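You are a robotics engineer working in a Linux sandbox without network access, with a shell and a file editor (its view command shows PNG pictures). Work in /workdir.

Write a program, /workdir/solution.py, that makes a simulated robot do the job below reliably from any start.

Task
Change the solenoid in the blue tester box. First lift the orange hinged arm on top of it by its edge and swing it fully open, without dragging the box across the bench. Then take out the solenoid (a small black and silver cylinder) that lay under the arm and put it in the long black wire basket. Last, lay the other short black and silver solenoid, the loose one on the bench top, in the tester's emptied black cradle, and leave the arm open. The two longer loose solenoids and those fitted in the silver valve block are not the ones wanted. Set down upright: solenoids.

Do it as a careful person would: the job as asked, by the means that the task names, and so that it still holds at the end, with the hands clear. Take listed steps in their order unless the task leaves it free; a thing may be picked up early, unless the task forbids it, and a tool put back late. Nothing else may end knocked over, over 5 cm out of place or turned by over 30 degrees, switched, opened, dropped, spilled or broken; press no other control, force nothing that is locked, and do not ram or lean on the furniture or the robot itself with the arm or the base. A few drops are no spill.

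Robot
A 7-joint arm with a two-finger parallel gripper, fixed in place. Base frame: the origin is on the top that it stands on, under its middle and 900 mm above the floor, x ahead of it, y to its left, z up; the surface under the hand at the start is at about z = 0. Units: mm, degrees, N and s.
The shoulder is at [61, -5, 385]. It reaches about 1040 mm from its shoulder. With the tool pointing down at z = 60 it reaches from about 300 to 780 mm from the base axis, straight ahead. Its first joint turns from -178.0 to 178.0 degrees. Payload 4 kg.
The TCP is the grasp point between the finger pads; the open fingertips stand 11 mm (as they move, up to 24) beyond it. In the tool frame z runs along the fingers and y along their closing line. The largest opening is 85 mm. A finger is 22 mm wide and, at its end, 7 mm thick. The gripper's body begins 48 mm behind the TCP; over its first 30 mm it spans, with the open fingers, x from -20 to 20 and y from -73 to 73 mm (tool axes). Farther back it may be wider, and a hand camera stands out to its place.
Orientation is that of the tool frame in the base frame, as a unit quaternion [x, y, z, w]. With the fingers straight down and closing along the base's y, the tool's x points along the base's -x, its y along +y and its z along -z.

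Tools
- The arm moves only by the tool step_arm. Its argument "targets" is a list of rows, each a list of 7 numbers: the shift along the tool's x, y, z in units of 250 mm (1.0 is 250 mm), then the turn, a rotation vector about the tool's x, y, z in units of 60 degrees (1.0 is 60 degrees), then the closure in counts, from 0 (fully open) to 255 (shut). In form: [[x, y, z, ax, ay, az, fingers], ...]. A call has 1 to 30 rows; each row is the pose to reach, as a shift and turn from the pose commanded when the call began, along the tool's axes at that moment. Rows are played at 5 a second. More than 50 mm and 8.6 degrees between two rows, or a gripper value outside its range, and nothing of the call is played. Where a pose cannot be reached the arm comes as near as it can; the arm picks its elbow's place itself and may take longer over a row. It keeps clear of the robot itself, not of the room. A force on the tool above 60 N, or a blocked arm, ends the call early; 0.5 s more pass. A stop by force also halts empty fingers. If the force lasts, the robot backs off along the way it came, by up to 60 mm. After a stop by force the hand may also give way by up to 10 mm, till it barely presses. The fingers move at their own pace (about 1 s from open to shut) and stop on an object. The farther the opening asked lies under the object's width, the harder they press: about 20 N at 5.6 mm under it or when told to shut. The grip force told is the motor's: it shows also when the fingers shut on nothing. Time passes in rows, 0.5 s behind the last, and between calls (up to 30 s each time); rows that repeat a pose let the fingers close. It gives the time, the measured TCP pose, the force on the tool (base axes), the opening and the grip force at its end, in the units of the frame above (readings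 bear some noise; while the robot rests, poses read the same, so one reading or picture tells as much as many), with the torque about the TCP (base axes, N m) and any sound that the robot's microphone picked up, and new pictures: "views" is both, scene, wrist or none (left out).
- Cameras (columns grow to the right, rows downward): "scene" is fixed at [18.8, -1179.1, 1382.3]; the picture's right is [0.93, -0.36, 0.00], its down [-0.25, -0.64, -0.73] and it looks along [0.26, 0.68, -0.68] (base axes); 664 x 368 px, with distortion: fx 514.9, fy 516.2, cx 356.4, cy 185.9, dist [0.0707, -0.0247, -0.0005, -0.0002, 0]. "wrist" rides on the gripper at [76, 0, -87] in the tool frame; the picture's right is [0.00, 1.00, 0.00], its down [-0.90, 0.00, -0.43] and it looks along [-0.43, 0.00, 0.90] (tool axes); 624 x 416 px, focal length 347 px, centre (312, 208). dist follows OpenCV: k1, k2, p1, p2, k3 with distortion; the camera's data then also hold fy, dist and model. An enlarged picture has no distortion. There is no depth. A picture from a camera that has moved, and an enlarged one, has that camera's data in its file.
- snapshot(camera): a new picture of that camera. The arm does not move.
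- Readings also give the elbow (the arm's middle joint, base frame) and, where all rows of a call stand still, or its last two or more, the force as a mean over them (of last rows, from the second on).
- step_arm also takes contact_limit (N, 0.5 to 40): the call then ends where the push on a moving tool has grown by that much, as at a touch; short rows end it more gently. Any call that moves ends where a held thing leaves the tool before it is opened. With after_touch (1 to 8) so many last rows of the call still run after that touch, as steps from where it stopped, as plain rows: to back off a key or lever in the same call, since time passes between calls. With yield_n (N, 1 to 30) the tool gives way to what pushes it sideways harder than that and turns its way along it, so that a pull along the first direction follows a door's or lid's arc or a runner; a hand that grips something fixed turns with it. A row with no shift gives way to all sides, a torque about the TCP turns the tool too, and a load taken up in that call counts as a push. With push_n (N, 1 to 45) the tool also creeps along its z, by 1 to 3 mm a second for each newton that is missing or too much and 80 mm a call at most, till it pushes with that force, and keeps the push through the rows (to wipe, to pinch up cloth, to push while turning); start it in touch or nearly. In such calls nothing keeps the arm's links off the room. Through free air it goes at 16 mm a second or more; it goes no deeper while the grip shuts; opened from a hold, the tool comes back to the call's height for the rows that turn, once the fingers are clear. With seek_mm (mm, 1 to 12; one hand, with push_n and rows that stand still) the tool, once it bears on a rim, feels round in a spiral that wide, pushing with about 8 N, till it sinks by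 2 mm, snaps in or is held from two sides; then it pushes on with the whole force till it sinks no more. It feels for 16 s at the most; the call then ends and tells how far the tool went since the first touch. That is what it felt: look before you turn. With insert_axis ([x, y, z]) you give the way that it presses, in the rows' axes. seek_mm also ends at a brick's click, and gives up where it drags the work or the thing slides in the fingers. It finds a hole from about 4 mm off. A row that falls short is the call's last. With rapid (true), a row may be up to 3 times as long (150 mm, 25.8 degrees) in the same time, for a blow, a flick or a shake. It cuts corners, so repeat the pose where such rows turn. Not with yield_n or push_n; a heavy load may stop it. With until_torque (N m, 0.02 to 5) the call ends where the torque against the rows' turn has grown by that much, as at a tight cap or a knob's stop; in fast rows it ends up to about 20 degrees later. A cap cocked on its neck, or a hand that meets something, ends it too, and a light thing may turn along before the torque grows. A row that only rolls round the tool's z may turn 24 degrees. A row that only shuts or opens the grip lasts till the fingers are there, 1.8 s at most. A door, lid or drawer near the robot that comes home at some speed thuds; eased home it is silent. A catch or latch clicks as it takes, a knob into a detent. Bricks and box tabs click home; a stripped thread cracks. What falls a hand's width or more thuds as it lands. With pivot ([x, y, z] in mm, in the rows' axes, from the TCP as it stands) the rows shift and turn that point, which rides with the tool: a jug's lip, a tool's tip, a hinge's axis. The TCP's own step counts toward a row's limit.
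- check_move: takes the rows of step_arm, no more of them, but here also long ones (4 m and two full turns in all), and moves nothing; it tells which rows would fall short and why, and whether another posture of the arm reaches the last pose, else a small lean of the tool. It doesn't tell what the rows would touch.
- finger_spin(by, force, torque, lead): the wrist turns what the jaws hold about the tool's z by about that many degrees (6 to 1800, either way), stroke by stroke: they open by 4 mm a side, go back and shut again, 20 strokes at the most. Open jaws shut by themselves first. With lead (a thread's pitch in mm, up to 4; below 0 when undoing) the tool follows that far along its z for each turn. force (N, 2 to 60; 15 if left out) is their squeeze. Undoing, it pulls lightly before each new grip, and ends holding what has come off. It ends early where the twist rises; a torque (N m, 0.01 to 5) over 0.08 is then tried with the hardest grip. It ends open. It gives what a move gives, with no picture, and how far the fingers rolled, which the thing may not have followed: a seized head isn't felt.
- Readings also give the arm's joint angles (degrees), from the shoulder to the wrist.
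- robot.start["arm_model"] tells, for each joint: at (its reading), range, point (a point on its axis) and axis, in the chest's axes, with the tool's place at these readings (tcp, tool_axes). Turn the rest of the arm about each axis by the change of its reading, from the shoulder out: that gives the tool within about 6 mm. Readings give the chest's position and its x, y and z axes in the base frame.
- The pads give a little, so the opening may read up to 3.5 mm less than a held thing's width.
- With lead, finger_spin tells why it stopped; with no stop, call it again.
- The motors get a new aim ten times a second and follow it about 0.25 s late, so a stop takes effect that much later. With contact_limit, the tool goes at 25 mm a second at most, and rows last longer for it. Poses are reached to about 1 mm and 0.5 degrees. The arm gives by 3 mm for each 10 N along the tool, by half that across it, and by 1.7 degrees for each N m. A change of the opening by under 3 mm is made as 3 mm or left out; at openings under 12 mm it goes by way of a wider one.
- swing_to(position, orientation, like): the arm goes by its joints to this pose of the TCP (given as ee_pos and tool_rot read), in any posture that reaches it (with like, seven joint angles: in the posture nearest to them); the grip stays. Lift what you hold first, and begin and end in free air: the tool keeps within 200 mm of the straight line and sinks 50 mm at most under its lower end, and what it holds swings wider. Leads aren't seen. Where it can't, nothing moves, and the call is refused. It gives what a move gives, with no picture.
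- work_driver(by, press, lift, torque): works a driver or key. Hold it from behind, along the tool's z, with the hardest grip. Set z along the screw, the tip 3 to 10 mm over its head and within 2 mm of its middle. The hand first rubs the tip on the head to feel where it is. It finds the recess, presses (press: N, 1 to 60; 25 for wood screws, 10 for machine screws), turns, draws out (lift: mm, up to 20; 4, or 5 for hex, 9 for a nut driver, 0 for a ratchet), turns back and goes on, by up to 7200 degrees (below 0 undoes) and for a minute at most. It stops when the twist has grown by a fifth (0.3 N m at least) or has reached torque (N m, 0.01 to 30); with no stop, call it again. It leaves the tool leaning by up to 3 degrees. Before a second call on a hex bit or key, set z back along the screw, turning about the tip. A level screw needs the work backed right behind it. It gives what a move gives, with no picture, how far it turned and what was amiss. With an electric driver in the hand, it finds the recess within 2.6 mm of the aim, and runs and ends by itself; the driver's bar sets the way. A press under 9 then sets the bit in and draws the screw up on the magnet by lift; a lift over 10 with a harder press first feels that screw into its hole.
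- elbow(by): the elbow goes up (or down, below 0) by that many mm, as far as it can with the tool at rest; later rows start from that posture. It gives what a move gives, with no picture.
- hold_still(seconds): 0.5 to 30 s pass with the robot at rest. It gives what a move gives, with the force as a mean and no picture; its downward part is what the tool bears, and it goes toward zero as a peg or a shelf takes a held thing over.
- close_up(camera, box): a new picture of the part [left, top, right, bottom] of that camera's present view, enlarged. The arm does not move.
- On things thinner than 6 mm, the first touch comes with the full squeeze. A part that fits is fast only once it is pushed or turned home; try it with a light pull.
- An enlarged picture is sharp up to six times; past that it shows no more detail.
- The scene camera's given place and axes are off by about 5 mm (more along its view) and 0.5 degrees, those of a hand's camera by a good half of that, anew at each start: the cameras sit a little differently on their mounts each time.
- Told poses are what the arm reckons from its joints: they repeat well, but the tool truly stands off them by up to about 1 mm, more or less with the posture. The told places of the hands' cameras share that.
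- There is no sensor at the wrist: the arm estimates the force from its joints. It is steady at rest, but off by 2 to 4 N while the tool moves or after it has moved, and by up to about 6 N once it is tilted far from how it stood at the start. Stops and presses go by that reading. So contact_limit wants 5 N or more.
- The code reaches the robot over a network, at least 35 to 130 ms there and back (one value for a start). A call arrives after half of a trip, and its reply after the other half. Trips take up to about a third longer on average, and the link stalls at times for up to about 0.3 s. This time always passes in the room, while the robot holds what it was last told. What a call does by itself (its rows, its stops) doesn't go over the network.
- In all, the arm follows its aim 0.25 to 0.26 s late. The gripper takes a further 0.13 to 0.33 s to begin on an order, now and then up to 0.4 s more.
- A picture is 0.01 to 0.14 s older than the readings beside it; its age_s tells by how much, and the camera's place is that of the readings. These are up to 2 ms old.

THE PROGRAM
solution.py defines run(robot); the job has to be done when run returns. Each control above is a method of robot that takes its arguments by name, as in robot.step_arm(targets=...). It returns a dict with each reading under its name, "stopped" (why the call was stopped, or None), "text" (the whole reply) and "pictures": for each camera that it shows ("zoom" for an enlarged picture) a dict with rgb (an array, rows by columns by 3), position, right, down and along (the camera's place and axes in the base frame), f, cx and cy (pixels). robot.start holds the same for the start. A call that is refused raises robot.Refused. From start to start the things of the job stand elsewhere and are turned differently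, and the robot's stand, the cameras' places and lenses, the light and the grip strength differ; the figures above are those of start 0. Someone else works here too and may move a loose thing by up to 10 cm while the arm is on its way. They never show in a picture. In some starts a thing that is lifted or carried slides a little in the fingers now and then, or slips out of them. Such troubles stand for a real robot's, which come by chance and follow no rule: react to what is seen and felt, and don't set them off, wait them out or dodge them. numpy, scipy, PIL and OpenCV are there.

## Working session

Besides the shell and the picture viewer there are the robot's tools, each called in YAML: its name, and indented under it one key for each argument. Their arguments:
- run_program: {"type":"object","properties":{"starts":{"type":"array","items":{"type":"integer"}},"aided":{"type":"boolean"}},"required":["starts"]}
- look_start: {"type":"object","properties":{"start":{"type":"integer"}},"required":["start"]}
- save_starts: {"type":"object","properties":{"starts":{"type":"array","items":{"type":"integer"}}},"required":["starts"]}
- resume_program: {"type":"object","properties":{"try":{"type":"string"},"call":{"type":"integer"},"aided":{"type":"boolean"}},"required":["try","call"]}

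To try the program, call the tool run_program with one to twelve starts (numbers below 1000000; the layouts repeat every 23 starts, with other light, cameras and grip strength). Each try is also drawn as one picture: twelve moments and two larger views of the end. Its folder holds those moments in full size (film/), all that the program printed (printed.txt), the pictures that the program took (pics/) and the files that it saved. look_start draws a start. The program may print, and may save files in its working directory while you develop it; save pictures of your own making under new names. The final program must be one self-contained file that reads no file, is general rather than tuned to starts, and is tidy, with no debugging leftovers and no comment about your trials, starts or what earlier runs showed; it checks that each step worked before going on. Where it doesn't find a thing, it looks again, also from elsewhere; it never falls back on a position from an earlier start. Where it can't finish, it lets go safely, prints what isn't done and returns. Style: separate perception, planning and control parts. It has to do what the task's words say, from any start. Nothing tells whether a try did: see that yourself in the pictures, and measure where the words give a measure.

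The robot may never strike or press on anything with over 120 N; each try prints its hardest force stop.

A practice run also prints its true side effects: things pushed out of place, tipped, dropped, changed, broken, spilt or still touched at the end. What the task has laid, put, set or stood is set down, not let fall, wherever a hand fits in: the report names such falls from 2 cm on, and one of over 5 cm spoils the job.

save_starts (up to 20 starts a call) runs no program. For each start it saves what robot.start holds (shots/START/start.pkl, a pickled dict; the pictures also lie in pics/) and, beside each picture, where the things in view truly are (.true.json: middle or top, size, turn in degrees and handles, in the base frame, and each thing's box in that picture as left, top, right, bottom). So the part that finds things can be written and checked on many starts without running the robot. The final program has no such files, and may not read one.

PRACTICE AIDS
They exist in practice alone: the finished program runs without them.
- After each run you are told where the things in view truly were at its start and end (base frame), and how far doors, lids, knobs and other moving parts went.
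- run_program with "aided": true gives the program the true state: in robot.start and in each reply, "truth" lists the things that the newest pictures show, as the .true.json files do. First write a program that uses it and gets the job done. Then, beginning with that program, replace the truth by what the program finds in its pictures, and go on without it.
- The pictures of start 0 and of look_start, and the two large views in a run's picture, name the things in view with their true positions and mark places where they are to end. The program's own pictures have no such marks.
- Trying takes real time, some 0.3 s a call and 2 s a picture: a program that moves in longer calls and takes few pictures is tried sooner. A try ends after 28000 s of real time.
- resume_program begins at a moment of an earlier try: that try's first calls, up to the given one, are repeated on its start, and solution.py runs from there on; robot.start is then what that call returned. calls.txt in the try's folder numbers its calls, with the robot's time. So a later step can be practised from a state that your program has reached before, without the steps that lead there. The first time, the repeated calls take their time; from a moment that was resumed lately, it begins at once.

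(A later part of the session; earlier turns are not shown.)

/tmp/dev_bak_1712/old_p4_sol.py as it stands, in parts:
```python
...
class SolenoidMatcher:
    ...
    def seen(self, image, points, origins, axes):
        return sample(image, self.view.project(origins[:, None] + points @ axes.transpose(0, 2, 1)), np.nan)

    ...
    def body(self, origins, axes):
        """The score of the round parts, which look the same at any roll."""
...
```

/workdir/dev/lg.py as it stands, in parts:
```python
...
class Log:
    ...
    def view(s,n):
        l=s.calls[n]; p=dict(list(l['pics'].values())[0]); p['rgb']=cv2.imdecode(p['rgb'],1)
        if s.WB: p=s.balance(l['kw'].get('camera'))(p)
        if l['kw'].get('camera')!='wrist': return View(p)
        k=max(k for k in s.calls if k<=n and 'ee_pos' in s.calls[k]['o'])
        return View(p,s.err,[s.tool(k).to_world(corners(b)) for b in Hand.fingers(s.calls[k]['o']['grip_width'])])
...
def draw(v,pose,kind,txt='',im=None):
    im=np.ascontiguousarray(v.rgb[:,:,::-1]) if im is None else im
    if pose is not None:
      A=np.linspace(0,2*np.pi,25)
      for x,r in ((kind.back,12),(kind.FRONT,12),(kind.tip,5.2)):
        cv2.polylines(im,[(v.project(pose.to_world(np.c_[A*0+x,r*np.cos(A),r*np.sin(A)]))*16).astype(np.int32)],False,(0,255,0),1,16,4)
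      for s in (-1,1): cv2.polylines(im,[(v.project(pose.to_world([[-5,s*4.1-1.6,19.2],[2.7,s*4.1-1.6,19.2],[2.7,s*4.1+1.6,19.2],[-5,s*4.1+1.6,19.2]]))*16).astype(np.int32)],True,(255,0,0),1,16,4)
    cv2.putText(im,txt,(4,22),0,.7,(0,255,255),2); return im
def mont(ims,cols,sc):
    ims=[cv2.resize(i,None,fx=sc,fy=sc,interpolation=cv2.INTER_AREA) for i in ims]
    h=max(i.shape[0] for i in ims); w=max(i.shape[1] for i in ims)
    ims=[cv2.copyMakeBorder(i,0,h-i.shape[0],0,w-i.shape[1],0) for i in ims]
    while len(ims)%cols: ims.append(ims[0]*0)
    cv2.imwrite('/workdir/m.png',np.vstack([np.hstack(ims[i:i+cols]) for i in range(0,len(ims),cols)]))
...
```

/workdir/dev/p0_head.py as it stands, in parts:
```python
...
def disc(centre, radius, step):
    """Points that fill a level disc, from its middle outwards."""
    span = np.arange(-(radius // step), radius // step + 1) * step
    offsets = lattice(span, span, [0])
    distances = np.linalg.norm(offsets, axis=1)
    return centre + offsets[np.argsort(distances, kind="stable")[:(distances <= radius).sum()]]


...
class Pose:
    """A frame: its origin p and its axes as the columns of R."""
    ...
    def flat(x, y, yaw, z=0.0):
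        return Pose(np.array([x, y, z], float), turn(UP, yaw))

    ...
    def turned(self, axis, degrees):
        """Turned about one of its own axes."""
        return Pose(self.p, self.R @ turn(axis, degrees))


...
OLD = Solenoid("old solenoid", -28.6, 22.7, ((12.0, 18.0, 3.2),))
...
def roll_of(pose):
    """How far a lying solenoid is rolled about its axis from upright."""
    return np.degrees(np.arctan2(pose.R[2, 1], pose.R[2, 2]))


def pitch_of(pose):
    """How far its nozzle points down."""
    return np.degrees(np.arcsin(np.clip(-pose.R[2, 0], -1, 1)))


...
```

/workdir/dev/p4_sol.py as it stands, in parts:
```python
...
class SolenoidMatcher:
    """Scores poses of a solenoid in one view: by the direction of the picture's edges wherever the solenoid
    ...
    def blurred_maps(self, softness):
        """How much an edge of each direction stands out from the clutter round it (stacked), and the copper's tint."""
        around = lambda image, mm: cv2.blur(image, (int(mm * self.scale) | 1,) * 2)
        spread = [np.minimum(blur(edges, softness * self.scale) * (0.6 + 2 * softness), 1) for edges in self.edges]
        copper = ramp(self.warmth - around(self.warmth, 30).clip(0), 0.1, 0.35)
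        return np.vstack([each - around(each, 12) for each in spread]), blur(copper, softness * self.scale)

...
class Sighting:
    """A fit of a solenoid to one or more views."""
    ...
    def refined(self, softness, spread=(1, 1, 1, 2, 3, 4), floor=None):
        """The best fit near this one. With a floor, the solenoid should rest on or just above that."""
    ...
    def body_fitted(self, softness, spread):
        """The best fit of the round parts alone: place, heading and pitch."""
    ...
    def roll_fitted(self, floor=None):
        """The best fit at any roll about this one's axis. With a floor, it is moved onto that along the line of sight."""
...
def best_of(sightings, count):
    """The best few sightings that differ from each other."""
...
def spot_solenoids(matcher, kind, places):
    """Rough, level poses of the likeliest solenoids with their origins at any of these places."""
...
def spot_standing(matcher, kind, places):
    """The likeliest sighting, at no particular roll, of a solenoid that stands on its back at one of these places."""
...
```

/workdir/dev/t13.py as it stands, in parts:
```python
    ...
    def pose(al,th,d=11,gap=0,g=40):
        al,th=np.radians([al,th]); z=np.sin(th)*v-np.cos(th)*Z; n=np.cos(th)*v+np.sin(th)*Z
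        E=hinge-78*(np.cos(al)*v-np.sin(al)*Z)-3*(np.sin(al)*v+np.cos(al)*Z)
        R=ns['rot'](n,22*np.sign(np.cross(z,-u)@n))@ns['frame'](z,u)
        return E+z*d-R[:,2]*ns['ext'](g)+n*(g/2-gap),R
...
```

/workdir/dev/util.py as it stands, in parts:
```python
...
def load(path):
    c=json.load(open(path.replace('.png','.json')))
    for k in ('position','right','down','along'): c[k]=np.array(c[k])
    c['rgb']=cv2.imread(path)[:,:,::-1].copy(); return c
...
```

```bash
cd /workdir/dev; sed -n 1,250p p7_job.py
```

```text
# ======================================================================================
# The job
# ======================================================================================

class Finder:
    """Takes the cameras to where things can be seen, and keeps the workplace up to date."""

    def __init__(self, arm, place):
        self.arm, self.place = arm, place

    def wide_views(self):
        """The fixed camera's view, then both cameras' from a row of high poses."""
        yield self.arm.look("scene")
        for pose in self.place.survey_poses():
            self.arm.travel(pose)
            yield self.arm.look("wrist")
            yield self.arm.look("scene")

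    # ---- the tester ----

    def measure_tester(self):
        plate_middle = Tester.arm_points([0, Tester.ARM_LENGTH / 2, Tester.ARM_HALF_THICKNESS], 0)
        for view in self.wide_views():
            rough = find_tester(view)
            if rough is None:
                continue
            self.arm.swing(self.place.overview(rough.to_world(plate_middle)))
            rough = find_tester(self.arm.look("wrist")) or rough
            point, pictures = rough.to_world(plate_middle), []
            for pose in self.place.calibration_poses(point):
                self.arm.move([pose])
                pictures.append(self.arm.close_up("wrist", point, 70).picture)
            tester, error, misfit = calibrate_on_tester(pictures, rough)
            DEBUG('tester', tester.p[:2], tester.yaw, error, misfit)
            if misfit < 0.6:
                self.place.tester, self.arm.camera_error = tester, error
                return
        raise Failure("the tester was not found")

    def views_of_tester(self):
        for pose in (self.place.view_of(self.place.tester.p, self.arm.mount), self.place.overview(self.place.tester.p)):
            self.arm.travel(pose)
            yield self.arm.look("wrist")

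    def opening_angle(self):
        """Of the orange arm, seen from above. The tester is followed if it has been shifted."""
        for view in self.views_of_tester():
            tester = refit_tester(view, self.place.tester, half_hidden=True) or self.place.tester
            angle, overlap = arm_angle(view, tester)
            DEBUG('arm', angle, overlap)
            if overlap > 0.55:
                self.place.tester = tester
                return angle
        raise Failure("the tester's orange arm is no longer to be seen")

    def angle_from_beside(self):
        """Of the orange arm, with the hand close to its edge."""
        angle, overlap = arm_angle(self.arm.look("wrist"), self.place.tester)
        DEBUG('arm beside', angle, overlap)
        if overlap < 0.6:
            raise Setback("the orange arm is no longer where it was")
        return angle

    def follow_cradle(self):
        """Take up any shift of the open tester, seen from where the hand is or, if that hides it, from above."""
        for view in itertools.chain([self.arm.look("wrist")], self.views_of_tester()):
            tester = refit_tester(view, self.place.tester)
            if tester is not None:
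                self.place.tester = tester
                return
        raise Failure("the tester's cradle is no longer to be seen")

    # ---- the basket ----

    def measure_basket(self):
        known, area = [self.place.basket] if self.place.basket else [], self.place.has_room_for_basket
        guesses = (guess for view in self.wide_views() for guess in guess_baskets(view, area, self.place.tester.p))
        for guess in itertools.chain(known, guesses):
            for _ in range(2):
                pose = self.place.view_of_basket(self.place.near_end_first(guess), self.arm.mount)
                if pose is None:
                    break
                self.arm.travel(pose)
                view = self.arm.look("wrist")
                fits = (fit_basket(view, each) for each in [guess] + guess_baskets(view, area, guess.p))
                basket = next(filter(None, fits), None)
                if basket is None:
                    break
                if np.linalg.norm(basket.p - guess.p) < 50:
                    self.place.basket = self.place.near_end_first(basket)
                    return
                guess = basket
        raise Failure("the wire basket was not found")

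    def basket_is_in_place(self):
        """From just above the basket: is it where it was measured? Takes up what error there is."""
        seen = refit_basket(self.arm.look("wrist"), self.place.basket, self.arm.tool.p)
        self.place.basket = seen or self.place.basket
        return seen is not None

    # ---- the solenoids ----

    def matcher_at(self, point, radius):
        return SolenoidMatcher(self.arm.close_up("wrist", point, radius), point)

    def search(self, camera, kind, point, radius):
        """A likely sighting within `radius` of a point, from where the camera stands; None if there is none."""
        view = self.arm.close_up(camera, self.place.resting(point), radius + 38)
        seen = search_solenoid(view, kind, self.place.resting(disc(point, radius, 3)))
        DEBUG('fit', camera, kind.name[:3], radius, seen.pose.p, seen.pose.yaw, pitch_of(seen.pose), roll_of(seen.pose), seen.score)
        if seen.score < Sighting.LIKELY:
            return None
        if self.place.in_basket(seen.pose.p):
            return seen if kind is OLD else None
        return seen if stands_on_end(seen.pose) or not seen.is_the_other_kind() else None

    def best_places(self, camera, kind, points, radius):
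        """Where close-ups round these points show something like this solenoid, best first."""
        found = []
        for seen in filter(None, (self.search(camera, kind, point, radius) for point in points)):
            found.append(seen.without_views())
            if seen.score > Sighting.SURE + 3:
                break
        return [seen.pose.p for seen in best_of(found, 2)]

    def likely_places(self, kind, hint):
        """Places worth a close look: first at and round the hint, if there is one, then all over the work area."""
        if hint is not None:
            yield hint
            for pose, middle, radius in self.place.search_views(hint, self.arm.mount):
                self.arm.travel(pose)
                changes = small_changes(self.arm.look("scene"), self.arm.first_views["scene"], self.place.in_work_area, hint)
                yield from self.best_places("scene", kind, changes, 24)
                view = self.arm.look("wrist")
                tiles = [tile for tile in disc(middle, radius, 70) if shows_black(view, self.place.resting(disc(tile, 60, 3)))]
                yield from self.best_places("wrist", kind, tiles, 50)
        for view in self.wide_views():
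            things = small_things(view, self.place.in_work_area)
            yield from self.best_places("wrist" if view.hand else "scene", kind, things, 24)

    def inspect(self, kind, point):
        """A sighting near a point, from above and, if it may be rolled and can be seen so, from both sides; or None."""
        above = self.place.view_of(point, self.arm.mount)
        if above is None or not self.place.arm.reaches(above):
            return None
        self.arm.travel(above)
        seen = self.search("wrist", kind, point, 35)
        if seen is None or seen.plainly_upright or stands_on_end(seen.pose) or self.place.in_basket(seen.pose.p):
            return seen
        matchers = []
        for pose in self.place.side_views(seen.pose):
            self.arm.travel(pose)
            matchers.append(self.matcher_at(seen.pose.to_world(kind.middle), 50))
        if matchers:
            seen = seen.triangulated(matchers)
            DEBUG('sides', len(matchers), seen.pose.p, seen.pose.yaw, pitch_of(seen.pose), roll_of(seen.pose), seen.score)
        return seen if seen.score > Sighting.LIKELY else None

    def is_beyond_doubt(self, seen):
        """The basket's mesh lowers every score, so less is asked there."""
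        if self.place.in_basket(seen.pose.p):
            return seen.upright or seen.score > Sighting.SURE
        return seen.score > Sighting.SURE + 3

    def locate(self, kind, hint):
        """The first sighting that is beyond doubt or, when all has been searched, the best of the others.
        A weak one counts only near the hint, since other parts on the bench look much the same."""
        doubtful = []
        for point in self.likely_places(kind, hint):
            if all(np.linalg.norm((point - seen.pose.p)[:2]) > 15 for seen in doubtful):
                seen = self.inspect(kind, point)
                if seen is not None:
                    if self.is_beyond_doubt(seen):
                        return seen
                    doubtful.append(seen.without_views())
        credible = [seen for seen in doubtful if seen.score > Sighting.SURE - 2
                    or hint is not None and np.linalg.norm((seen.pose.p - hint)[:2]) < 250]
        if not credible:
            raise Failure(f"the {kind.name} was not found")
        return best_of(credible, 1)[0]

    def confirm(self, seen):
        """The sighting made more exact by a look from just above, if the solenoid is still there."""
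        matcher = self.matcher_at(seen.pose.to_world(seen.kind.middle), 45)
        now = replace(seen, matchers=(matcher,)).refined(0.9).refined(0.4)
        DEBUG('confirm', now.pose.p, now.pose.yaw, pitch_of(now.pose), roll_of(now.pose), now.score)
        if now.score < Sighting.LIKELY - 4 or not is_near(now.pose, seen.pose, 8, 25):
            raise Setback(f"the {seen.kind.name} is no longer where it was")
        now = replace(now, matchers=(*seen.matchers, matcher)).refined(0.6).refined(0.4)
        DEBUG('  joint', now.pose.p, now.pose.yaw, pitch_of(now.pose), roll_of(now.pose), now.score)
        return now.settled_on(self.place.resting(now.pose.to_world(seen.kind.middle))[2] - Solenoid.RADIUS)

    def in_hand(self, kind, grasp):
        """The solenoid's pose in the tool frame: the grasp's own unless the hand camera shows that it has slid."""
        expected = self.arm.tool * grasp.held
        seen = Sighting(kind, expected, 0.0, (self.matcher_at(expected.to_world(kind.middle), 40),))
        seen = seen.refined(0.9, (1, 2.5, 3, 3, 5, 8)).refined(0.4)
        DEBUG('in hand', expected.to_local(seen.pose.p), Rotation.from_matrix(expected.R.T @ seen.pose.R).as_rotvec(degrees=True), seen.score)
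        if grasp.grip != Grip.by_block(kind):  # the block, which tells the roll, is in sight
            rolled = seen.roll_fitted()
            DEBUG('   rolled', angle_between(rolled.pose.R, expected.R), rolled.score)
            seen = rolled if rolled.score > seen.score + 3 else seen
        slid = seen.slid_from(expected)
        DEBUG('   slid', expected.to_local(slid.p))
        if seen.score < Sighting.SURE or is_near(slid, expected, 2.5, 9):
            return grasp.held
        return self.arm.tool.inverse() * slid


class Job:
    ATTEMPTS, COLLISIONS = 16, 3

    def __init__(self, robot):
        self.arm = Arm(robot)
        self.place = Workplace(self.arm.kinematics)
        self.finder = Finder(self.arm, self.place)
        self.last_seen = {OLD: None, NEW: None}
        self.taken, self.grasp, self.missed, self.fallen = None, None, [], False
        self.basket_in_doubt, self.basket_surveys = True, 0
        self.shortcomings = []
        self.steps = [("open the orange arm", self.open_tester),
                      ("put the old solenoid in the basket", self.remove_old),
                      ("lay the new solenoid in the cradle", self.fit_new),
                      ("leave the orange arm open", self.open_tester)]

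    def run(self):
        try:
            while self.steps:
                self.persist(self.steps[0][1])
                self.steps.pop(0)
        except Failure as failure:
            print(f"Stopped, because {failure}.")
        finally:
            self.withdraw()
        left = self.shortcomings + [name for name, _ in self.steps]
        print(f"Not done: {'; '.join(left)}." if left else
              "Done: the old solenoid is in the basket, the new one in the cradle, and the orange arm is open.")

    def persist(self, step):
        """Repeat a step, which looks and then acts, until its look finds the work done."""
        trouble = "a step had no effect"
        for _ in range(self.ATTEMPTS):
            try:
                self.put_back()
                if step():
                    return
            except (Setback, *FIT_ERRORS) as setback:
                trouble = str(setback)
                if self.arm.collisions >= self.COLLISIONS:
                    break
```

```bash
cd /workdir/dev; sed -n 251,500p p7_job.py
```

```text
                print(f"Trying again: {trouble}.")
                DEBUG('SETBACK', trouble)
        raise Failure(trouble)

    # ---- the steps: each returns True once it sees that its work is done ----

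    def open_tester(self):
        if self.place.tester is None:
            self.finder.measure_tester()
        angle = self.finder.opening_angle()
        if angle > Tester.ARM_OPEN - 8:
            return True
        angle = angle if angle > 10 else 0.0
        path = self.place.plan_opening(angle)
        if path is None:
            raise Failure("the orange arm is out of reach")
        self.arm.set_opening(Fork.OPENING)
        self.arm.travel(path[0].moved(UP * 40))
        try:
            closer = self.finder.angle_from_beside()
            if closer > Tester.ARM_OPEN - 6:
                return True
            if abs(closer - angle) > 10:
                raise Setback("the orange arm is no longer at the angle it had")
            self.arm.move(path[:1], 20)
            if self.arm.feel(path[1:2]) > 4:
                self.arm.move(path[:1], 10)
                raise Blocked("the fingers did not get round the orange arm's edge")
            self.arm.move(path[2:], 5.5)
        finally:
            self.arm.rise(self.arm.tool.p[2] + 70)
            self.arm.set_opening(Hand.WIDEST)
        return False

    def remove_old(self):
        if self.basket_in_doubt:
            self.finder.measure_basket()
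            self.basket_in_doubt, self.basket_surveys = False, self.basket_surveys + 1
        try:
            seen = self.look_for(OLD)
        except Failure:
            if self.last_seen[OLD] is None or not self.place.in_basket(self.last_seen[OLD]):
                raise
            self.shortcomings.append("check the old solenoid (it went into the basket, but is not to be seen there)")
            return True
        if seen.upright and self.place.in_cradle(OLD, seen.pose):
            grasp = self.place.plan_grasp_for_basket(OLD, seen.pose)
            if grasp is None:
                raise Failure("the basket is out of reach")
            self.pick(seen, grasp)
            self.set_in_basket(OLD)
            return False
        if self.place.in_basket(seen.pose.p):
            if seen.upright:
                if self.fallen:
                    print("The old solenoid fell into the basket; it lies upright there.")
                return True
            stroke = self.place.plan_stroke(OLD, seen.pose)
            if stroke is not None:
                self.roll(stroke)
                return False
            if len(self.missed) > 1 or self.place.plan_grasp_for_cradle(OLD, seen.pose, self.missed) is None:
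                self.shortcomings.append("turn the old solenoid upright (it lies in the basket where the hand cannot take it)")
                return True
        self.bring_to_cradle(seen)
        return False

    def fit_new(self):
        seen = self.look_for(NEW)
        if not (seen.upright and self.place.in_cradle(NEW, seen.pose)):
            self.bring_to_cradle(seen)
        elif self.fallen:  # it has dropped or toppled into its place: set it down properly
            self.take(seen)
            self.put_back()
        else:
            return True
        return False

    # ---- handling a solenoid ----

    def look_for(self, kind):
        self.arm.rise(TRAVEL_HEIGHT)
        self.arm.set_opening(Hand.WIDEST)
        hint = self.last_seen[kind]
        seen = self.finder.locate(kind, self.place.tester.p if hint is None and kind is OLD else hint)
        self.last_seen[kind] = seen.pose.p
        return seen

    @contextlib.contextmanager
    def carrying(self):
        """Note where the solenoid leaves the hand, and whether it is let go or slips."""
        self.fallen = False
        try:
            yield
        except Dropped:
            self.fallen = True
            raise
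        finally:
            if self.arm.held_width is None:
                self.last_seen[self.taken] = (self.arm.tool * self.grasp.held).p

    def pick(self, seen, grasp):
        """Take hold and lift, after a last look from just above unless the basket's mesh is in the way of that."""
        self.grasp = grasp
        self.arm.set_opening(grasp.grip.opening)
        try:
            self.approach(self.place.above(grasp.tool))
            if not self.place.in_basket(seen.pose.p):
                self.grasp = grasp.following(seen.pose, self.finder.confirm(seen).pose)
            self.arm.move([self.place.above(self.grasp.tool)], 20)
            if self.arm.feel([self.grasp.tool]) > 3:
                raise Blocked(f"the fingers met something beside the {seen.kind.name}")
            self.arm.grip(grasp.grip.width)
        except Setback:
            self.missed.append(self.grasp.tool)
            self.let_go()
            raise
        self.taken, self.missed = seen.kind, []
        with self.carrying():
            self.arm.move([self.place.above(self.grasp.tool)], 12)

    def approach(self, goal):
        """Apart from the tester and the basket, what stands on the bench is unknown, so there the hand feels its way down."""
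        if not (self.place.over_tester(goal.p) or self.place.in_basket(goal.p)):
            self.arm.travel(self.arm.kinematics.raised(goal, TRAVEL_HEIGHT))
            if self.arm.feel([goal], 2 * Arm.TOUCH) > 4:
                raise Blocked("the hand met something on its way down")
        self.arm.travel(goal)

    def let_go(self):
        self.arm.set_opening(self.grasp.grip.opening)
        self.arm.move([self.place.above(self.arm.tool)], 15)

    def take(self, seen):
        grasp = self.place.plan_grasp_for_cradle(seen.kind, seen.pose, self.missed)
        if grasp is None:
            raise Failure(f"the {seen.kind.name} lies where the hand cannot take it")
        self.pick(seen, grasp)

    def bring_to_cradle(self, seen):
        """Lay the solenoid in the cradle, as nearly upright as one hold allows."""
        kind = seen.kind
        self.take(seen)
        with self.carrying():
            self.arm.travel(self.laying_pose().moved(UP * 90))
            self.finder.follow_cradle()
            self.grasp = replace(self.grasp, held=self.finder.in_hand(kind, self.grasp))
            tool = self.laying_pose()
            self.arm.travel(self.place.above(tool))
            self.arm.move([tool.moved(UP * 22)], 20)
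            short = self.arm.feel([tool.moved(-UP)])
            DEBUG('cradle short', short, roll_of(tool * self.grasp.held), self.arm.reading["force"])
            if short > (8 if abs(roll_of(tool * self.grasp.held)) < 50 else 15):
                self.arm.move([self.place.above(tool)], 15)
                raise Blocked(f"the {kind.name} met something above the cradle")
            self.arm.set_opening(self.grasp.grip.opening)
        self.fallen = abs(pitch_of(tool * self.grasp.held)) > 20
        self.let_go()

    def laying_pose(self):
        tool = self.place.plan_laying(self.grasp.grip, self.grasp.held)[1]
        if tool is None:
            raise Setback("there is no way into the cradle with this hold")
        return tool

    def set_in_basket(self, kind):
        with self.carrying():
            for offset in (0, 2.5, -2.5):
                plan = self.go_over_basket(kind).moved(self.place.basket.R[:, 1] * offset)
                try:
                    self.arm.move(plan.path[:1], 15)
                    short = self.arm.feel(plan.path[1:])
                    DEBUG('basket short', short, plan.gap, self.arm.reading["force"])
                    if short < 3 or plan.gap + short < 15:
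                        self.arm.set_opening(self.grasp.grip.opening)
                        return
                finally:
                    self.arm.move([self.arm.tool] + [pose for pose in plan.path[1::-1] if pose.p[2] > self.arm.tool.p[2]], 15)
        raise Blocked("the hand found no way down into the basket")

    def go_over_basket(self, kind):
        """Bring the held solenoid just above the rim; returns the way down, fitted to what is seen there."""
        for _ in range(3):
            grasp, planned_for = self.grasp, self.place.basket
            self.arm.travel(grasp.set_down.path[0])
            if not self.finder.basket_is_in_place() and self.basket_surveys < 3:
                self.basket_in_doubt = True
                raise Setback("the basket is no longer where it was")
            held, shift = self.finder.in_hand(kind, grasp), self.place.basket.p - planned_for.p
            if held is grasp.held and np.linalg.norm(shift) < 4:
                self.grasp = replace(grasp, set_down=grasp.set_down.moved(shift))
                return self.grasp.set_down
            plan = self.place.plan_set_down(kind, grasp.grip, held)
            if plan is None or abs(roll_of(plan.path[-1] * held)) > 9 or plan.gap > grasp.set_down.gap + 6:
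                raise Setback(f"the {kind.name} cannot be set down upright with this hold")
            self.grasp = replace(grasp, held=held, set_down=plan)
        raise Setback("the basket or the hold looks different each time")

    def roll(self, stroke):
        start, end = (pose.moved(-stroke.PRESS * UP) for pose in (stroke.start, stroke.end))
        self.arm.set_opening(stroke.opening)
        self.arm.travel(self.place.above(start))
        try:
            short = self.arm.feel([stroke.start.moved(2 * UP)])
            DEBUG('stroke short', short, self.arm.reading["force"], self.arm.opening)
            if short > 5:
                raise Blocked("the hand found no way down into the basket")
            self.arm.move([start], 2)
            DEBUG('pressed', self.arm.tool.p - start.p, self.arm.reading["force"])
            self.arm.move([end], 2.5)
            DEBUG('stroked', self.arm.tool.p - end.p, self.arm.reading["force"], np.linalg.norm(end.p - start.p))
        finally:
            self.arm.move([self.arm.tool.moved(40 * UP), self.place.above(self.arm.tool)], 15)

    # ---- leaving things safe ----

    def put_back(self):
        """Set a solenoid that is still held down where it was taken."""
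        if self.arm.held_width is not None:
            with self.carrying():
                self.arm.travel(self.place.above(self.grasp.tool))
                self.arm.feel([self.grasp.tool])
                self.arm.set_opening(self.grasp.grip.opening)
            self.let_go()

    def withdraw(self):
        with contextlib.suppress(Setback):
            self.put_back()
        with contextlib.suppress(Setback):
            self.arm.rise(TRAVEL_HEIGHT + 50)


def run(robot):
    Job(robot).run()
```

```bash
cd /workdir/dev; cat lg.py; cat inb.py; cat ../runs/044_start184/debug.txt; cat t70.py; python -c "
import pickle
d=pickle.load(open('/tmp/inb.pkl','rb')); print(type(d), len(d)); print(d[:3] if isinstance(d,list) else list(d.items())[:3])"
```

```text
import pickle,sys,glob,warnings,time,json
warnings.simplefilter('ignore')
DEBUG=lambda *a: None
exec(''.join(open('/workdir/dev/'+f).read() for f in ('p0_head.py','p1_view.py','p2_tester.py','p3_basket.py','p4_sol.py','p5_plan.py')))
np.set_printoptions(suppress=True,linewidth=200,precision=1)
class Log:
    def __init__(s,run):
        s.name=run; s.L=pickle.load(open(f'/workdir/runs/{run}/log.pkl','rb')); s.err=np.zeros(6); s.calls={}; s.msgs={}; T={}; last=0
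        for l in s.L:
            if 'msg' in l:
                m=l['msg']; s.msgs.setdefault(last,[]).append(m)
                if m.startswith('tester ['):
                    p=m.replace('[',' ').replace(']',' ').split(); s.tester=Pose.flat(*map(float,p[1:4])); s.err=np.array(list(map(float,p[4:10])))
            else:
                T={**T,**{t['name']:t for t in l['o'].get('truth') or []}}; l['T']=T; s.calls[l['n']]=l; last=l['n']
    WB=True
    def balance(s,c):
        if not hasattr(s,'_b'):
            s._b={k:WhiteBalance(dict(rgb=cv2.imdecode(p['rgb'],1))) for k,p in s.calls[0]['pics'].items()}
            if 'scene' not in s._b: s._b={k:WhiteBalance(p) for k,p in pickle.load(open('/workdir/shots/%s/start.pkl'%s.name.split('start')[1],'rb'))['pictures'].items()}
        return s._b[c]
    def tool(s,n): o=s.calls[n]['o']; return Pose(np.array(o['ee_pos']),Rotation.from_quat(o['tool_rot']).as_matrix())
    def view(s,n):
        l=s.calls[n]; p=dict(list(l['pics'].values())[0]); p['rgb']=cv2.imdecode(p['rgb'],1)
        if s.WB: p=s.balance(l['kw'].get('camera'))(p)
        if l['kw'].get('camera')!='wrist': return View(p)
        k=max(k for k in s.calls if k<=n and 'ee_pos' in s.calls[k]['o'])
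        return View(p,s.err,[s.tool(k).to_world(corners(b)) for b in Hand.fingers(s.calls[k]['o']['grip_width'])])
    def find(s,prefix): return [(n,m) for n,ms in s.msgs.items() for m in ms if m.startswith(prefix)]
def draw(v,pose,kind,txt='',im=None):
    im=np.ascontiguousarray(v.rgb[:,:,::-1]) if im is None else im
    if pose is not None:
      A=np.linspace(0,2*np.pi,25)
      for x,r in ((kind.back,12),(kind.FRONT,12),(kind.tip,5.2)):
        cv2.polylines(im,[(v.project(pose.to_world(np.c_[A*0+x,r*np.cos(A),r*np.sin(A)]))*16).astype(np.int32)],False,(0,255,0),1,16,4)
      for s in (-1,1): cv2.polylines(im,[(v.project(pose.to_world([[-5,s*4.1-1.6,19.2],[2.7,s*4.1-1.6,19.2],[2.7,s*4.1+1.6,19.2],[-5,s*4.1+1.6,19.2]]))*16).astype(np.int32)],True,(255,0,0),1,16,4)
    cv2.putText(im,txt,(4,22),0,.7,(0,255,255),2); return im
def mont(ims,cols,sc):
    ims=[cv2.resize(i,None,fx=sc,fy=sc,interpolation=cv2.INTER_AREA) for i in ims]
    h=max(i.shape[0] for i in ims); w=max(i.shape[1] for i in ims)
    ims=[cv2.copyMakeBorder(i,0,h-i.shape[0],0,w-i.shape[1],0) for i in ims]
    while len(ims)%cols: ims.append(ims[0]*0)
    cv2.imwrite('/workdir/m.png',np.vstack([np.hstack(ims[i:i+cols]) for i in range(0,len(ims),cols)]))
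if __name__=='__main__':
    ims=[]
    for a in sys.argv[3:]:
        run,ns=a.split(':'); L=Log(run)
        for n in ns.split(','): ims.append(draw(L.view(int(n)),None,None,f'{run[9:]} #{n}'))
    mont(ims,int(sys.argv[1]),float(sys.argv[2]))
import sys,glob,json,os,numpy as np
from PIL import Image,ImageDraw
tiles=[]
for spec in sys.argv[1:]:
    r,xyz=spec.split(':'); P=np.array(list(map(float,xyz.split(','))))
    out=[]
    for z in sorted(glob.glob('/workdir/runs/%s/pics/*_zoom.json'%r)):
        j=json.load(open(z)); j=j.get('camera',j)
        d=P-np.array(j['position']); l=np.array([d@j['right'],d@j['down'],d@j['along']])
        u=j['f']*l[:2]/l[2]+[j['cx'],j['cy']]
        im=Image.open(z[:-5]+'.png').convert('RGB')
        if l[2]>0 and l[2]<700 and 30<u[0]<im.size[0]-30 and 30<u[1]<im.size[1]-30:
            h=j['f']/l[2]*55
            im=im.crop((int(u[0]-h),int(u[1]-h),int(u[0]+h),int(u[1]+h))).resize((300,300),Image.LANCZOS)
            ImageDraw.Draw(im).text((3,3),r[9:]+' '+os.path.basename(z)[:3],fill=(255,255,0)); out.append(im)
    if len(out)>5: out=[out[i] for i in np.linspace(0,len(out)-1,5).astype(int)]
    tiles.append(out)
M=Image.new('RGB',(1500,300*len(tiles)))
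for k,row in enumerate(tiles):
    for i,t in enumerate(row): M.paste(t,(300*i,300*k))
M.save('/workdir/m.png')
   truth spare [764.0 -42.0 16.0] 24.0 tilt 90 [4.0 28.0]
   truth lock- [335.0 -179.0 16.0] -96.0 tilt 0 [0.0 31.0]
tester [438.7 197.8] -44.5 [0.8 1.2 -4.0 -0.2 0.2 0.0] 0.09
  #3 t=None snapshot scene
  #5 t=None snapshot wrist
basket fit [802.7 -22.1 0.0] -6.00 1.33 0.96
  #8 t=None close_up wrist
fit wrist old 35 [739.6 -24.6 24.5] 115.4 7.78 161.7 24.4
  #9 t=None snapshot scene
  #10 t=None close_up scene
fit scene old 24 [672.8 -29.8 19.7] 26.8 -0.54 -122.8 19.2
  #11 t=None close_up scene
fit scene old 24 [675.9 -29.1 23.7] 27.0 3.73 179.8 17.2
  #12 t=None close_up scene
fit scene old 24 [772.1 -32.4 19.7] 167.3 9.11 119.7 16.6
  #13 t=None close_up scene
fit scene old 24 [766.4 36.5 20.0] 107.9 -0.27 166.9 19.9
  #14 t=None snapshot wrist
  #15 t=None close_up wrist
fit wrist old 50 [741.2 -41.5 24.1] -157.9 0.89 -173.7 24.8
  #16 t=None close_up wrist
fit wrist old 50 [689.0 -0.4 24.5] -66.6 6.26 158.7 22.7
  #17 t=None close_up wrist
fit wrist old 50 [741.2 -41.4 24.7] -157.9 1.00 -155.4 23.1
  #18 t=None close_up wrist
fit wrist old 50 [720.2 12.6 24.1] -123.2 20.9 -163.8 19.0
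  #19 t=None close_up wrist
fit wrist old 50 [765.1 -37.8 20.4] 25.8 -7.98 80.1 34.8
  #20 t=None close_up wrist
fit wrist old 50 [612.6 -69.5 18.0] -98.5 -12.7 93.1 23.1
  #21 t=None close_up wrist
fit wrist old 50 [657.4 60.2 19.8] 176.2 -8.68 149.9 19.4
  #22 t=None close_up wrist
fit wrist old 50 [765.1 -38.3 17.5] 25.7 -1.38 81.4 36.1
  #25 t=None close_up wrist
fit wrist old 35 [764.9 -38.7 16.6] 25.0 0.83 9.08 30.5
from lg import *
import multiprocessing as mp
LAY=pickle.load(open('/tmp/layouts.pkl','rb'))
def place(s):
    o=LAY[s]; W=Workplace(Kinematics(o[0])); W.tester=Pose.flat(*o[1]); W.basket=W.near_end_first(Pose.flat(*o[2])); return W
def case(s,seed):
    W=place(s); sd=LAY[s][3]; r=np.random.default_rng(seed+100*s)
    x=np.clip(sd[1]-10+r.normal(0,18)+(r.random()<0.2)*r.uniform(20,90),-148,100); y=np.clip(sd[2]+r.normal(0,12),-32,32); yaw=sd[3]+r.normal(0,8)+180*(r.random()<0.2)
    roll=r.choice([30,30,30,30,30,60,87,105])*r.choice([-1,1])
    return W,W.basket*Pose.flat(x,y,yaw,16.7).turned(X,roll),(x,y,yaw,roll)
def slack(W,pose,grip,lowest,highest,margin=1.5):
    l=W.basket.inverse()*pose; res=[]
    for side in (1,-1):
        def ex(rows):
            p, R = grip.tools(l, side, rows)
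            return np.array([W.lowest_in_basket(grip, p, R, Hand.boxes(grip.opening), margin) - p[:, 2], W.overreach(p, R), (lowest - rows).max(1), (rows - highest).max(1)])
        if W.arm.joints(Pose(*(v[0] for v in grip.tools(pose,side,np.zeros((1,4))))).moved(-150*heading(W.arm.bearing(pose.p)))) is None and 0: continue
        for start in (-15,15):
            row,value=evolve(lambda r:-ex(r).max(0),(0,5,start,0),np.subtract(highest, lowest) / 4, 10, 96)
            res.append(value)
            if value>0: return value
    return max(res)
def one(a):
    W,pose,c=case(*a); roll=c[3]; k=OLD
    out=[slack(W,pose,Grip.by_ends(k,3),(-14,-8,-40,-6),(14,22,40,6)), slack(W,pose,Grip.by_shoulders(k),(-16,-1,-40,-6),(16,22,40,6)),
         slack(W,pose,Grip.by_block(k),(-12,-1,max(roll-42,-40),-5),(12,14,min(roll+42,40),5)) if abs(roll)<70 else -99,
         slack(W,pose,Grip.by_ends(k,3),(-16,-10,-40,-9),(16,24,40,9)), slack(W,pose,Grip.by_shoulders(k),(-22,-5,-40,-10),(22,24,40,10)),
         slack(W,pose,Grip.by_block(k),(-24,-6,max(roll-50,-40),-10),(24,16,min(roll+50,40),10)) if abs(roll)<70 else -99]
    return (a[0],*c,*out)
if __name__=='__main__':
    with mp.Pool(2) as P: R=np.array(P.map(one,[(s,k) for s in range(23) for k in range(4)]))
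    pickle.dump(R,open('/tmp/t70.pkl','wb'))
    ok=R[:,5:]>-0.5; np.set_printoptions(precision=2)
    for m in (np.abs(R[:,4])==30,np.abs(R[:,4])>30): print(m.sum(),ok[m].mean(0),ok[m,:3].any(1).mean(),ok[m,3:].any(1).mean())
    for r,o in zip(R,ok):
        if not o[3:].any(): print(np.round(r))
<class 'list'> 33
[('015_start7', 69, (array([804.2, -85.2,  17.2]), array([[ 0.91472777,  0.40369463,  0.01742831],
       [-0.40344302,  0.9148601 , -0.01627068],
       [-0.02251285,  0.00785191,  0.99971572]])), (array([ 887.5, -100. ,    0. ]), array([[ 0.90482705,  0.42577929,  0.        ],
       [-0.42577929,  0.90482705,  0.        ],
       [ 0.        ,  0.        ,  1.        ]])), (array([543.3,  91.3,   0. ]), array([[ 0.70587157,  0.70833984,  0.        ],
       [-0.70833984,  0.70587157,  0.        ],
       [ 0.        ,  0.        ,  1.        ]]))), ('017_start10', 201, (array([759.5, -23.5,  17. ]), array([[ 0.6480251 ,  0.65868933, -0.38235041],
       [-0.76142691,  0.5715796 , -0.3058199 ],
       [ 0.01710339,  0.48931087,  0.87194171]])), (array([852.1, -85.2,   0. ]), array([[ 0.63742399,  0.77051324,  0.        ],
       [-0.77051324,  0.63742399,  0.        ],
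       [ 0.        ,  0.        ,  1.        ]])), (array([474. ,  91.1,   0. ]), array([[ 0.71079947,  0.7033947 ,  0.        ],
       [-0.7033947 ,  0.71079947,  0.        ],
       [ 0.        ,  0.        ,  1.        ]]))), ('019_start107', 51, (array([810.1, -41.9,  16.7]), array([[ 0.50435242,  0.1034716 , -0.85727607],
       [-0.86309573,  0.03011043, -0.50414197],
       [-0.02635142,  0.99417654,  0.10449216]])), (array([ 876.4, -101.2,    0. ]), array([[ 0.5      ,  0.8660254,  0.       ],
       [-0.8660254,  0.5      ,  0.       ],
       [ 0.       ,  0.       ,  1.       ]])), (array([509.4,  56.1,   0. ]), array([[ 0.70463421,  0.70957074,  0.        ],
       [-0.70957074,  0.70463421,  0.        ],
       [ 0.        ,  0.        ,  1.        ]])))]
```

```bash
cd /workdir/dev; export OMP_NUM_THREADS=1 OPENBLAS_NUM_THREADS=1; python lg.py 2 1 044_start184:19,22,25
```

```text
(no output)
```

View /workdir/m.png

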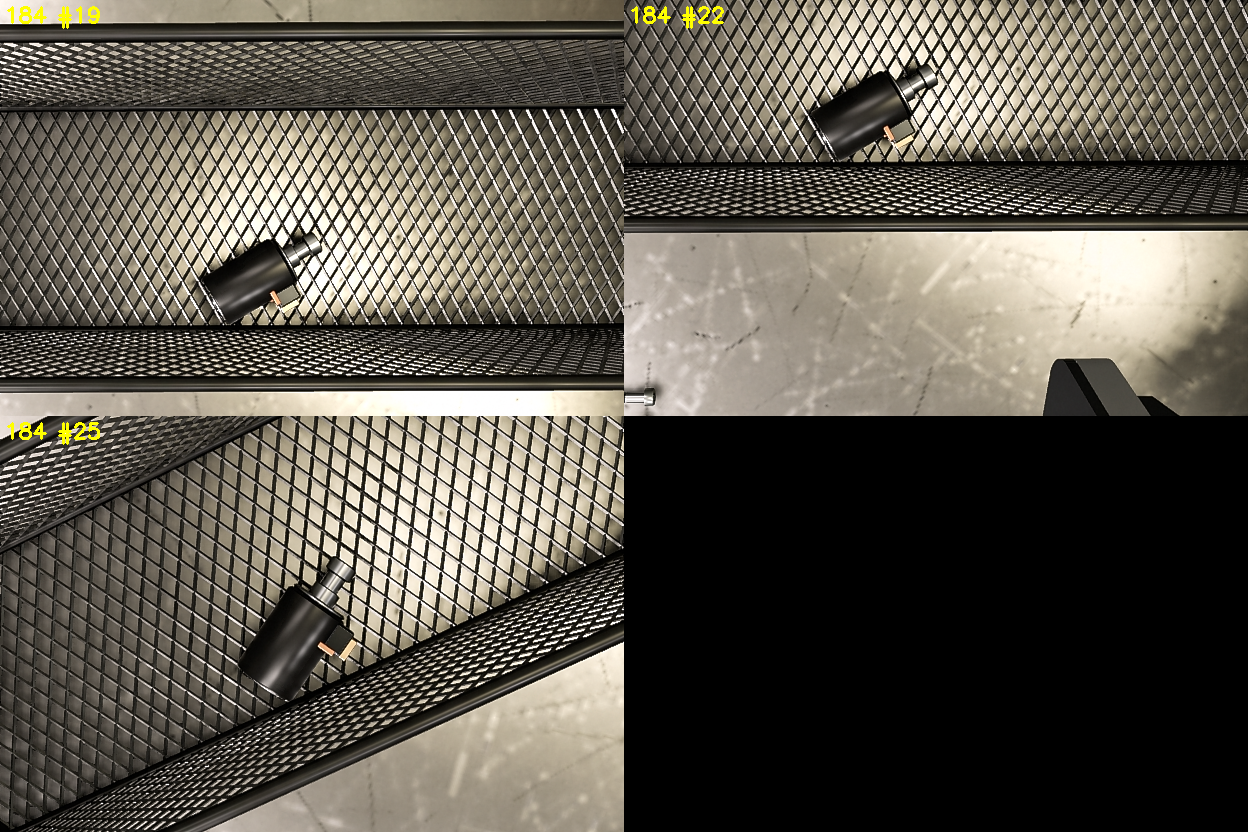

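```bash
cd /workdir/dev; export OMP_NUM_THREADS=1 OPENBLAS_NUM_THREADS=1; cat > t81.py <<'E'
from lg import *
L=Log('044_start184'); v=L.view(25)
P=Pose.flat(764.9,-38.7,25.0,16.6)
m=SolenoidMatcher(v,P.p); print(m.scale)
for r in range(-120,121,15):
    s=Sighting(OLD,P.turned(X,r),0,(m,)).refined(0.6,(1,1,1,2,3,2),4.5).refined(0.4,(1,1,1,2,3,2),4.5)
    print(r,round(roll_of(s.pose)),s.pose.p,round(s.pose.yaw),round(s.score,1))
e,c=m.blurred_maps(0.4)
a=draw(v,P.turned(X,88),OLD)
def crop(i): return cv2.resize(i[130:300,210:400],None,fx=3,fy=3)
g=lambda x: cv2.cvtColor(np.clip(x*255,0,255).astype(np.uint8),cv2.COLOR_GRAY2BGR)
mont([crop(a),crop(g(c)),crop(g(m.warmth*1.5)),crop(g(np.max(m.edges,0)))],2,1)
E
python t81.py
```

```text
2.8109838589210785
-120 -117 [765.5 -38.1  18.9] 25 19.4
-105 -103 [765.4 -38.2  17.6] 25 20.6
-90 -96 [765.4 -38.1  17.6] 25 20.5
-75 -78 [765.4 -38.2  17.6] 25 19.7
-60 -63 [765.3 -38.3  16.8] 24 19.2
-45 -51 [765.3 -38.3  16.5] 24 18.8
-30 -25 [765.  -38.3  16.6] 25 19.2
-15 -16 [765.  -38.3  16.6] 25 21.4
0 0 [765.  -38.3  16.5] 25 28.1
15 23 [765.  -38.2  16.6] 25 27.6
30 36 [765.  -38.2  16.6] 25 28.1
45 40 [764.9 -37.8  16.6] 27 25.0
60 68 [765.  -38.3  16.4] 25 33.2
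75 71 [764.8 -38.   16.6] 26 33.0
90 87 [765.1 -38.4  16.7] 25 36.5
105 99 [764.6 -37.9  16.4] 26 32.4
120 117 [765.1 -38.2  18.5] 25 26.8
```

View /workdir/m.png

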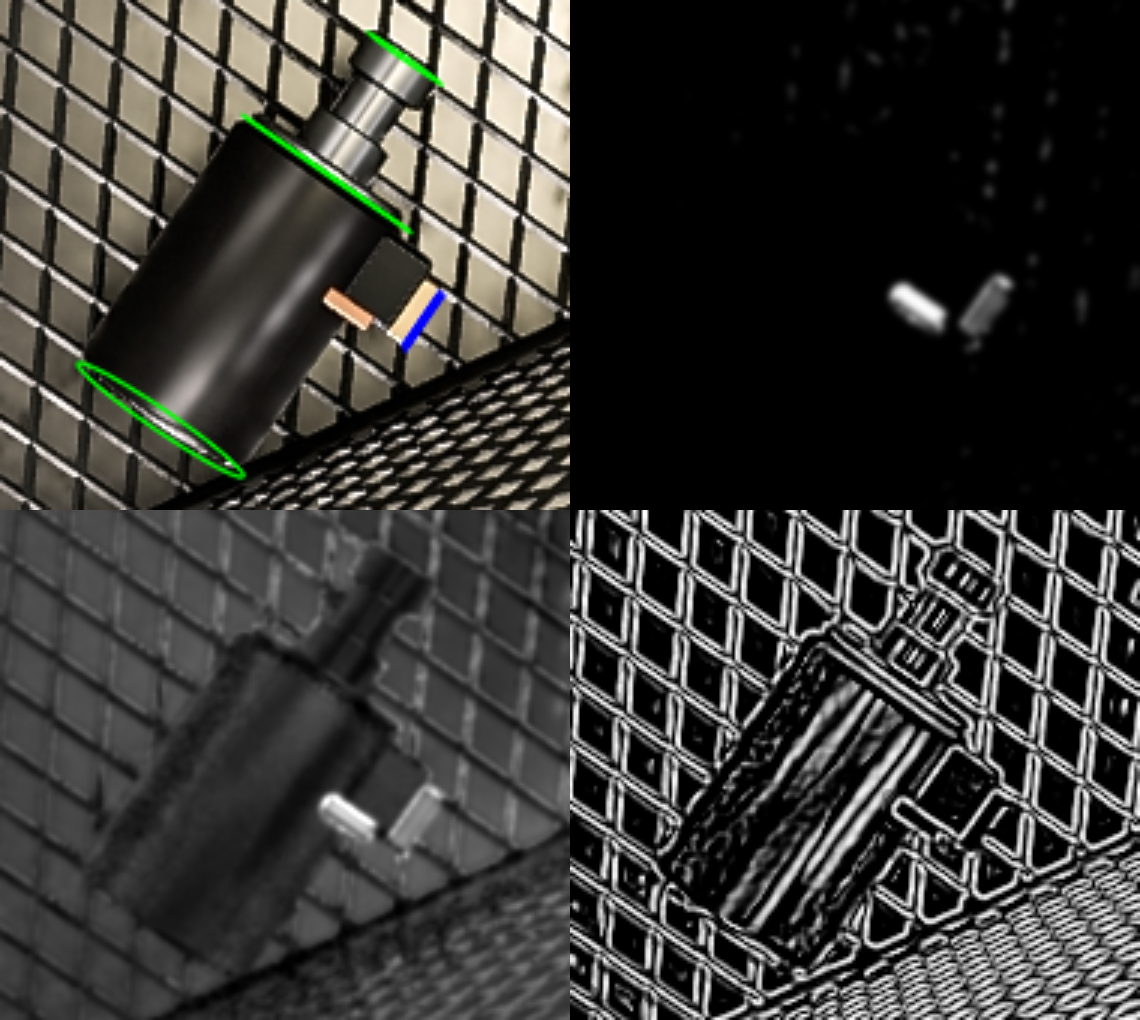

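```bash
cd /workdir/dev; export OMP_NUM_THREADS=1 OPENBLAS_NUM_THREADS=1; cat > t82.py <<'E'
from lg import *
L=Log('044_start184'); view=L.view(25); kind=OLD
places=disc(np.array([765.1,-38.3,16.5]),35,3)
sh=lambda s:print(s.pose.p,round(s.pose.yaw),round(pitch_of(s.pose)),round(roll_of(s.pose)),round(s.score,1))
matcher = SolenoidMatcher(view, places.mean(0))
rough = [Sighting(kind, pose, 0.0, (matcher,)) for pose in spot_solenoids(matcher, kind, places)]
for r in rough: sh(r)
bodies = best_of([seen.body_fitted(0.9, (2.5, 2.5, 0, 7, 14)) for seen in rough], 5)
print(); [sh(b) for b in bodies]
bodies = [body.body_fitted(0.6, (0.8, 0.8, 2, 2.5, 6)) for body in bodies] + [spot_standing(matcher, kind, places)]
print(); [sh(b) for b in bodies]
fits = [body.roll_fitted(4.5) for body in best_of(bodies, 2)]
print(); [sh(b) for b in fits]
E
python t82.py; cat mkbench.py | head -40; cat bench.py | head -50
```

```text
[765.1 -35.3  16.5] 12 0 0 0.0
[771.1 -56.3  16.5] 24 0 0 0.0
[777.1 -56.3  16.5] 60 0 0 0.0
[768.1 -44.3  16.5] 36 0 0 0.0
[783.1 -65.3  16.5] 36 0 0 0.0
[768.1 -47.3  16.5] 12 0 0 0.0
[774.1 -38.3  16.5] -36 0 0 0.0
[780.1 -23.3  16.5] 48 0 0 0.0
[792.1 -17.3  16.5] 48 0 0 0.0
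[777.1 -41.3  16.5] 24 0 0 0.0
[789.1 -59.3  16.5] 60 0 0 0.0
[771.1 -41.3  16.5] -12 0 0 0.0
[789.1 -32.3  16.5] -120 0 0 0.0
[762.1 -32.3  16.5] 36 0 0 0.0

[763.9 -34.5  16.5] 12 -1 0 27.0
[770.6 -55.9  16.5] 23 0 0 26.1
[766.8 -45.4  16.5] 21 -2 0 21.7
[774.8 -39.   16.5] -31 -4 0 21.5
[776.2 -55.9  16.5] 61 7 0 21.4

[764.1 -34.6  16.2] 12 -2 0 27.6
[770.6 -56.   16.1] 23 0 0 28.3
[767.  -45.4  16.5] 21 -2 0 25.1
[774.9 -37.8  26.9] -33 -3 0 25.1
[776.8 -56.1  16.8] 64 9 0 23.2
[747.9 -45.7  33.1] 0 -90 0 18.2

[771.  -54.9  24.6] 25 -8 -157 23.8
[764.2 -34.2  19. ] 12 -5 51 20.3
from lg import *
import os
pos,neg=[],[]
for d in sorted(glob.glob('/workdir/runs/0*')):
    run=os.path.basename(d)
    if int(run[:3])<14 or run[:3]=='020' or not os.path.exists(d+'/log.pkl') or os.path.getsize(d+'/log.pkl')>8e8: continue
    try: L=Log(run); L.tester
    except Exception as e: continue
    if not any(c['T'] for c in L.calls.values()): continue
    W=Workplace(None); W.tester=L.tester
    for n,m in L.find('basket fit')[:1]:
        p=m.replace('[',' ').replace(']',' ').split(); W.basket=Pose.flat(float(p[2]),float(p[3]),float(p[5]))
    for n,m in L.find('fit '):
        p=m.replace('[',' ').replace(']',' ').split()
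        if p[1] not in('wrist','scene') or p[2] not in('old','new'): continue
        name='spare solenoid' if p[2]=='old' else 'lock-up solenoid'; rad=float(p[3]); c=L.calls[n]
        now={t['name']:t for t in c['o'].get('truth') or []}; t=now.get(name) or c['T'].get(name)
        if t is None: continue
        v=L.view(n); mid=v.on_level(v.size/2-.5,W.resting(np.array(list(map(float,p[4:7]))))[2])
        dist=np.linalg.norm((mid-t['centre'])[:2]); other=c['T'].get('lock-up solenoid' if p[2]=='old' else 'spare solenoid')
        case=dict(run=run,n=n,kind=p[2],rad=rad,places=W.resting(disc(mid,rad,3)),t=t,pic=list(c['pics'].values())[0],err=L.err if p[1]=='wrist' else np.zeros(6),hand=v.hand,cam=p[1],basket=bool(W.in_basket(np.array(t['centre']))))
        if dist<rad-3: pos.append(case)
        elif dist>rad+50 and (other is None or np.linalg.norm((mid-other['centre'])[:2])>rad+50): neg.append(case)
rng=np.random.default_rng(0); print(len(pos),len(neg)); neg=[neg[i] for i in rng.permutation(len(neg))[:200]]
pickle.dump((pos,neg),open('/tmp/bench.pkl','wb'))
from lg import *
import multiprocessing as mp
pos,neg=pickle.load(open('/tmp/bench.pkl','rb'))
G=pickle.load(open('/tmp/gains.pkl','rb'))
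def view(c):
    p=dict(c['pic']); p['rgb']=cv2.imdecode(p['rgb'],1); w=object.__new__(WhiteBalance); w.gains=G[c['run']].get(c['cam'],np.ones(3)); return View(w(p),c['err'],c['hand'])
def one(c):
    k=OLD if c['kind']=='old' else NEW; t=time.time(); s=search_solenoid(view(c),k,c['places'])
    mid=s.pose.to_world(k.middle)
    return np.linalg.norm((mid-c['t']['centre'])[:2]),abs(tilt_of(s.pose)-c['t']['tilt']),s.score,time.time()-t,s.pose.p,s.pose.R
if __name__=='__main__':
    with mp.Pool(2) as P: R=P.map(one,pos+neg,4)
    pickle.dump(R,open(f'/tmp/bench_{sys.argv[1]}.pkl','wb')); A=np.array([r[:4] for r in R]); a,b=A[:len(pos)],A[len(pos):]
    tol=np.array([8 if c['cam']=='wrist' else 22 for c in pos]); ok=(a[:,0]<tol)&(a[:,2]>26)
    print('pos',len(pos),'found',ok.sum(),'tilt ok',(ok&(a[:,1]<20)).sum(),'wrong>26',((a[:,0]>=tol)&(a[:,2]>26)).sum(),'| neg',len(neg),'>26',(b[:,2]>26).sum(),'>33',(b[:,2]>33).sum(),'max',b[:,2].max().round(1),'t',A[:,3].mean().round(2))
    if len(sys.argv)>2:
        for i in np.where(~ok)[0]: c=pos[i]; print(i,c['run'],c['n'],c['cam'],c['kind'],'basket'*c['basket'],c['t']['centre'],c['t']['tilt'],a[i,:3])
```

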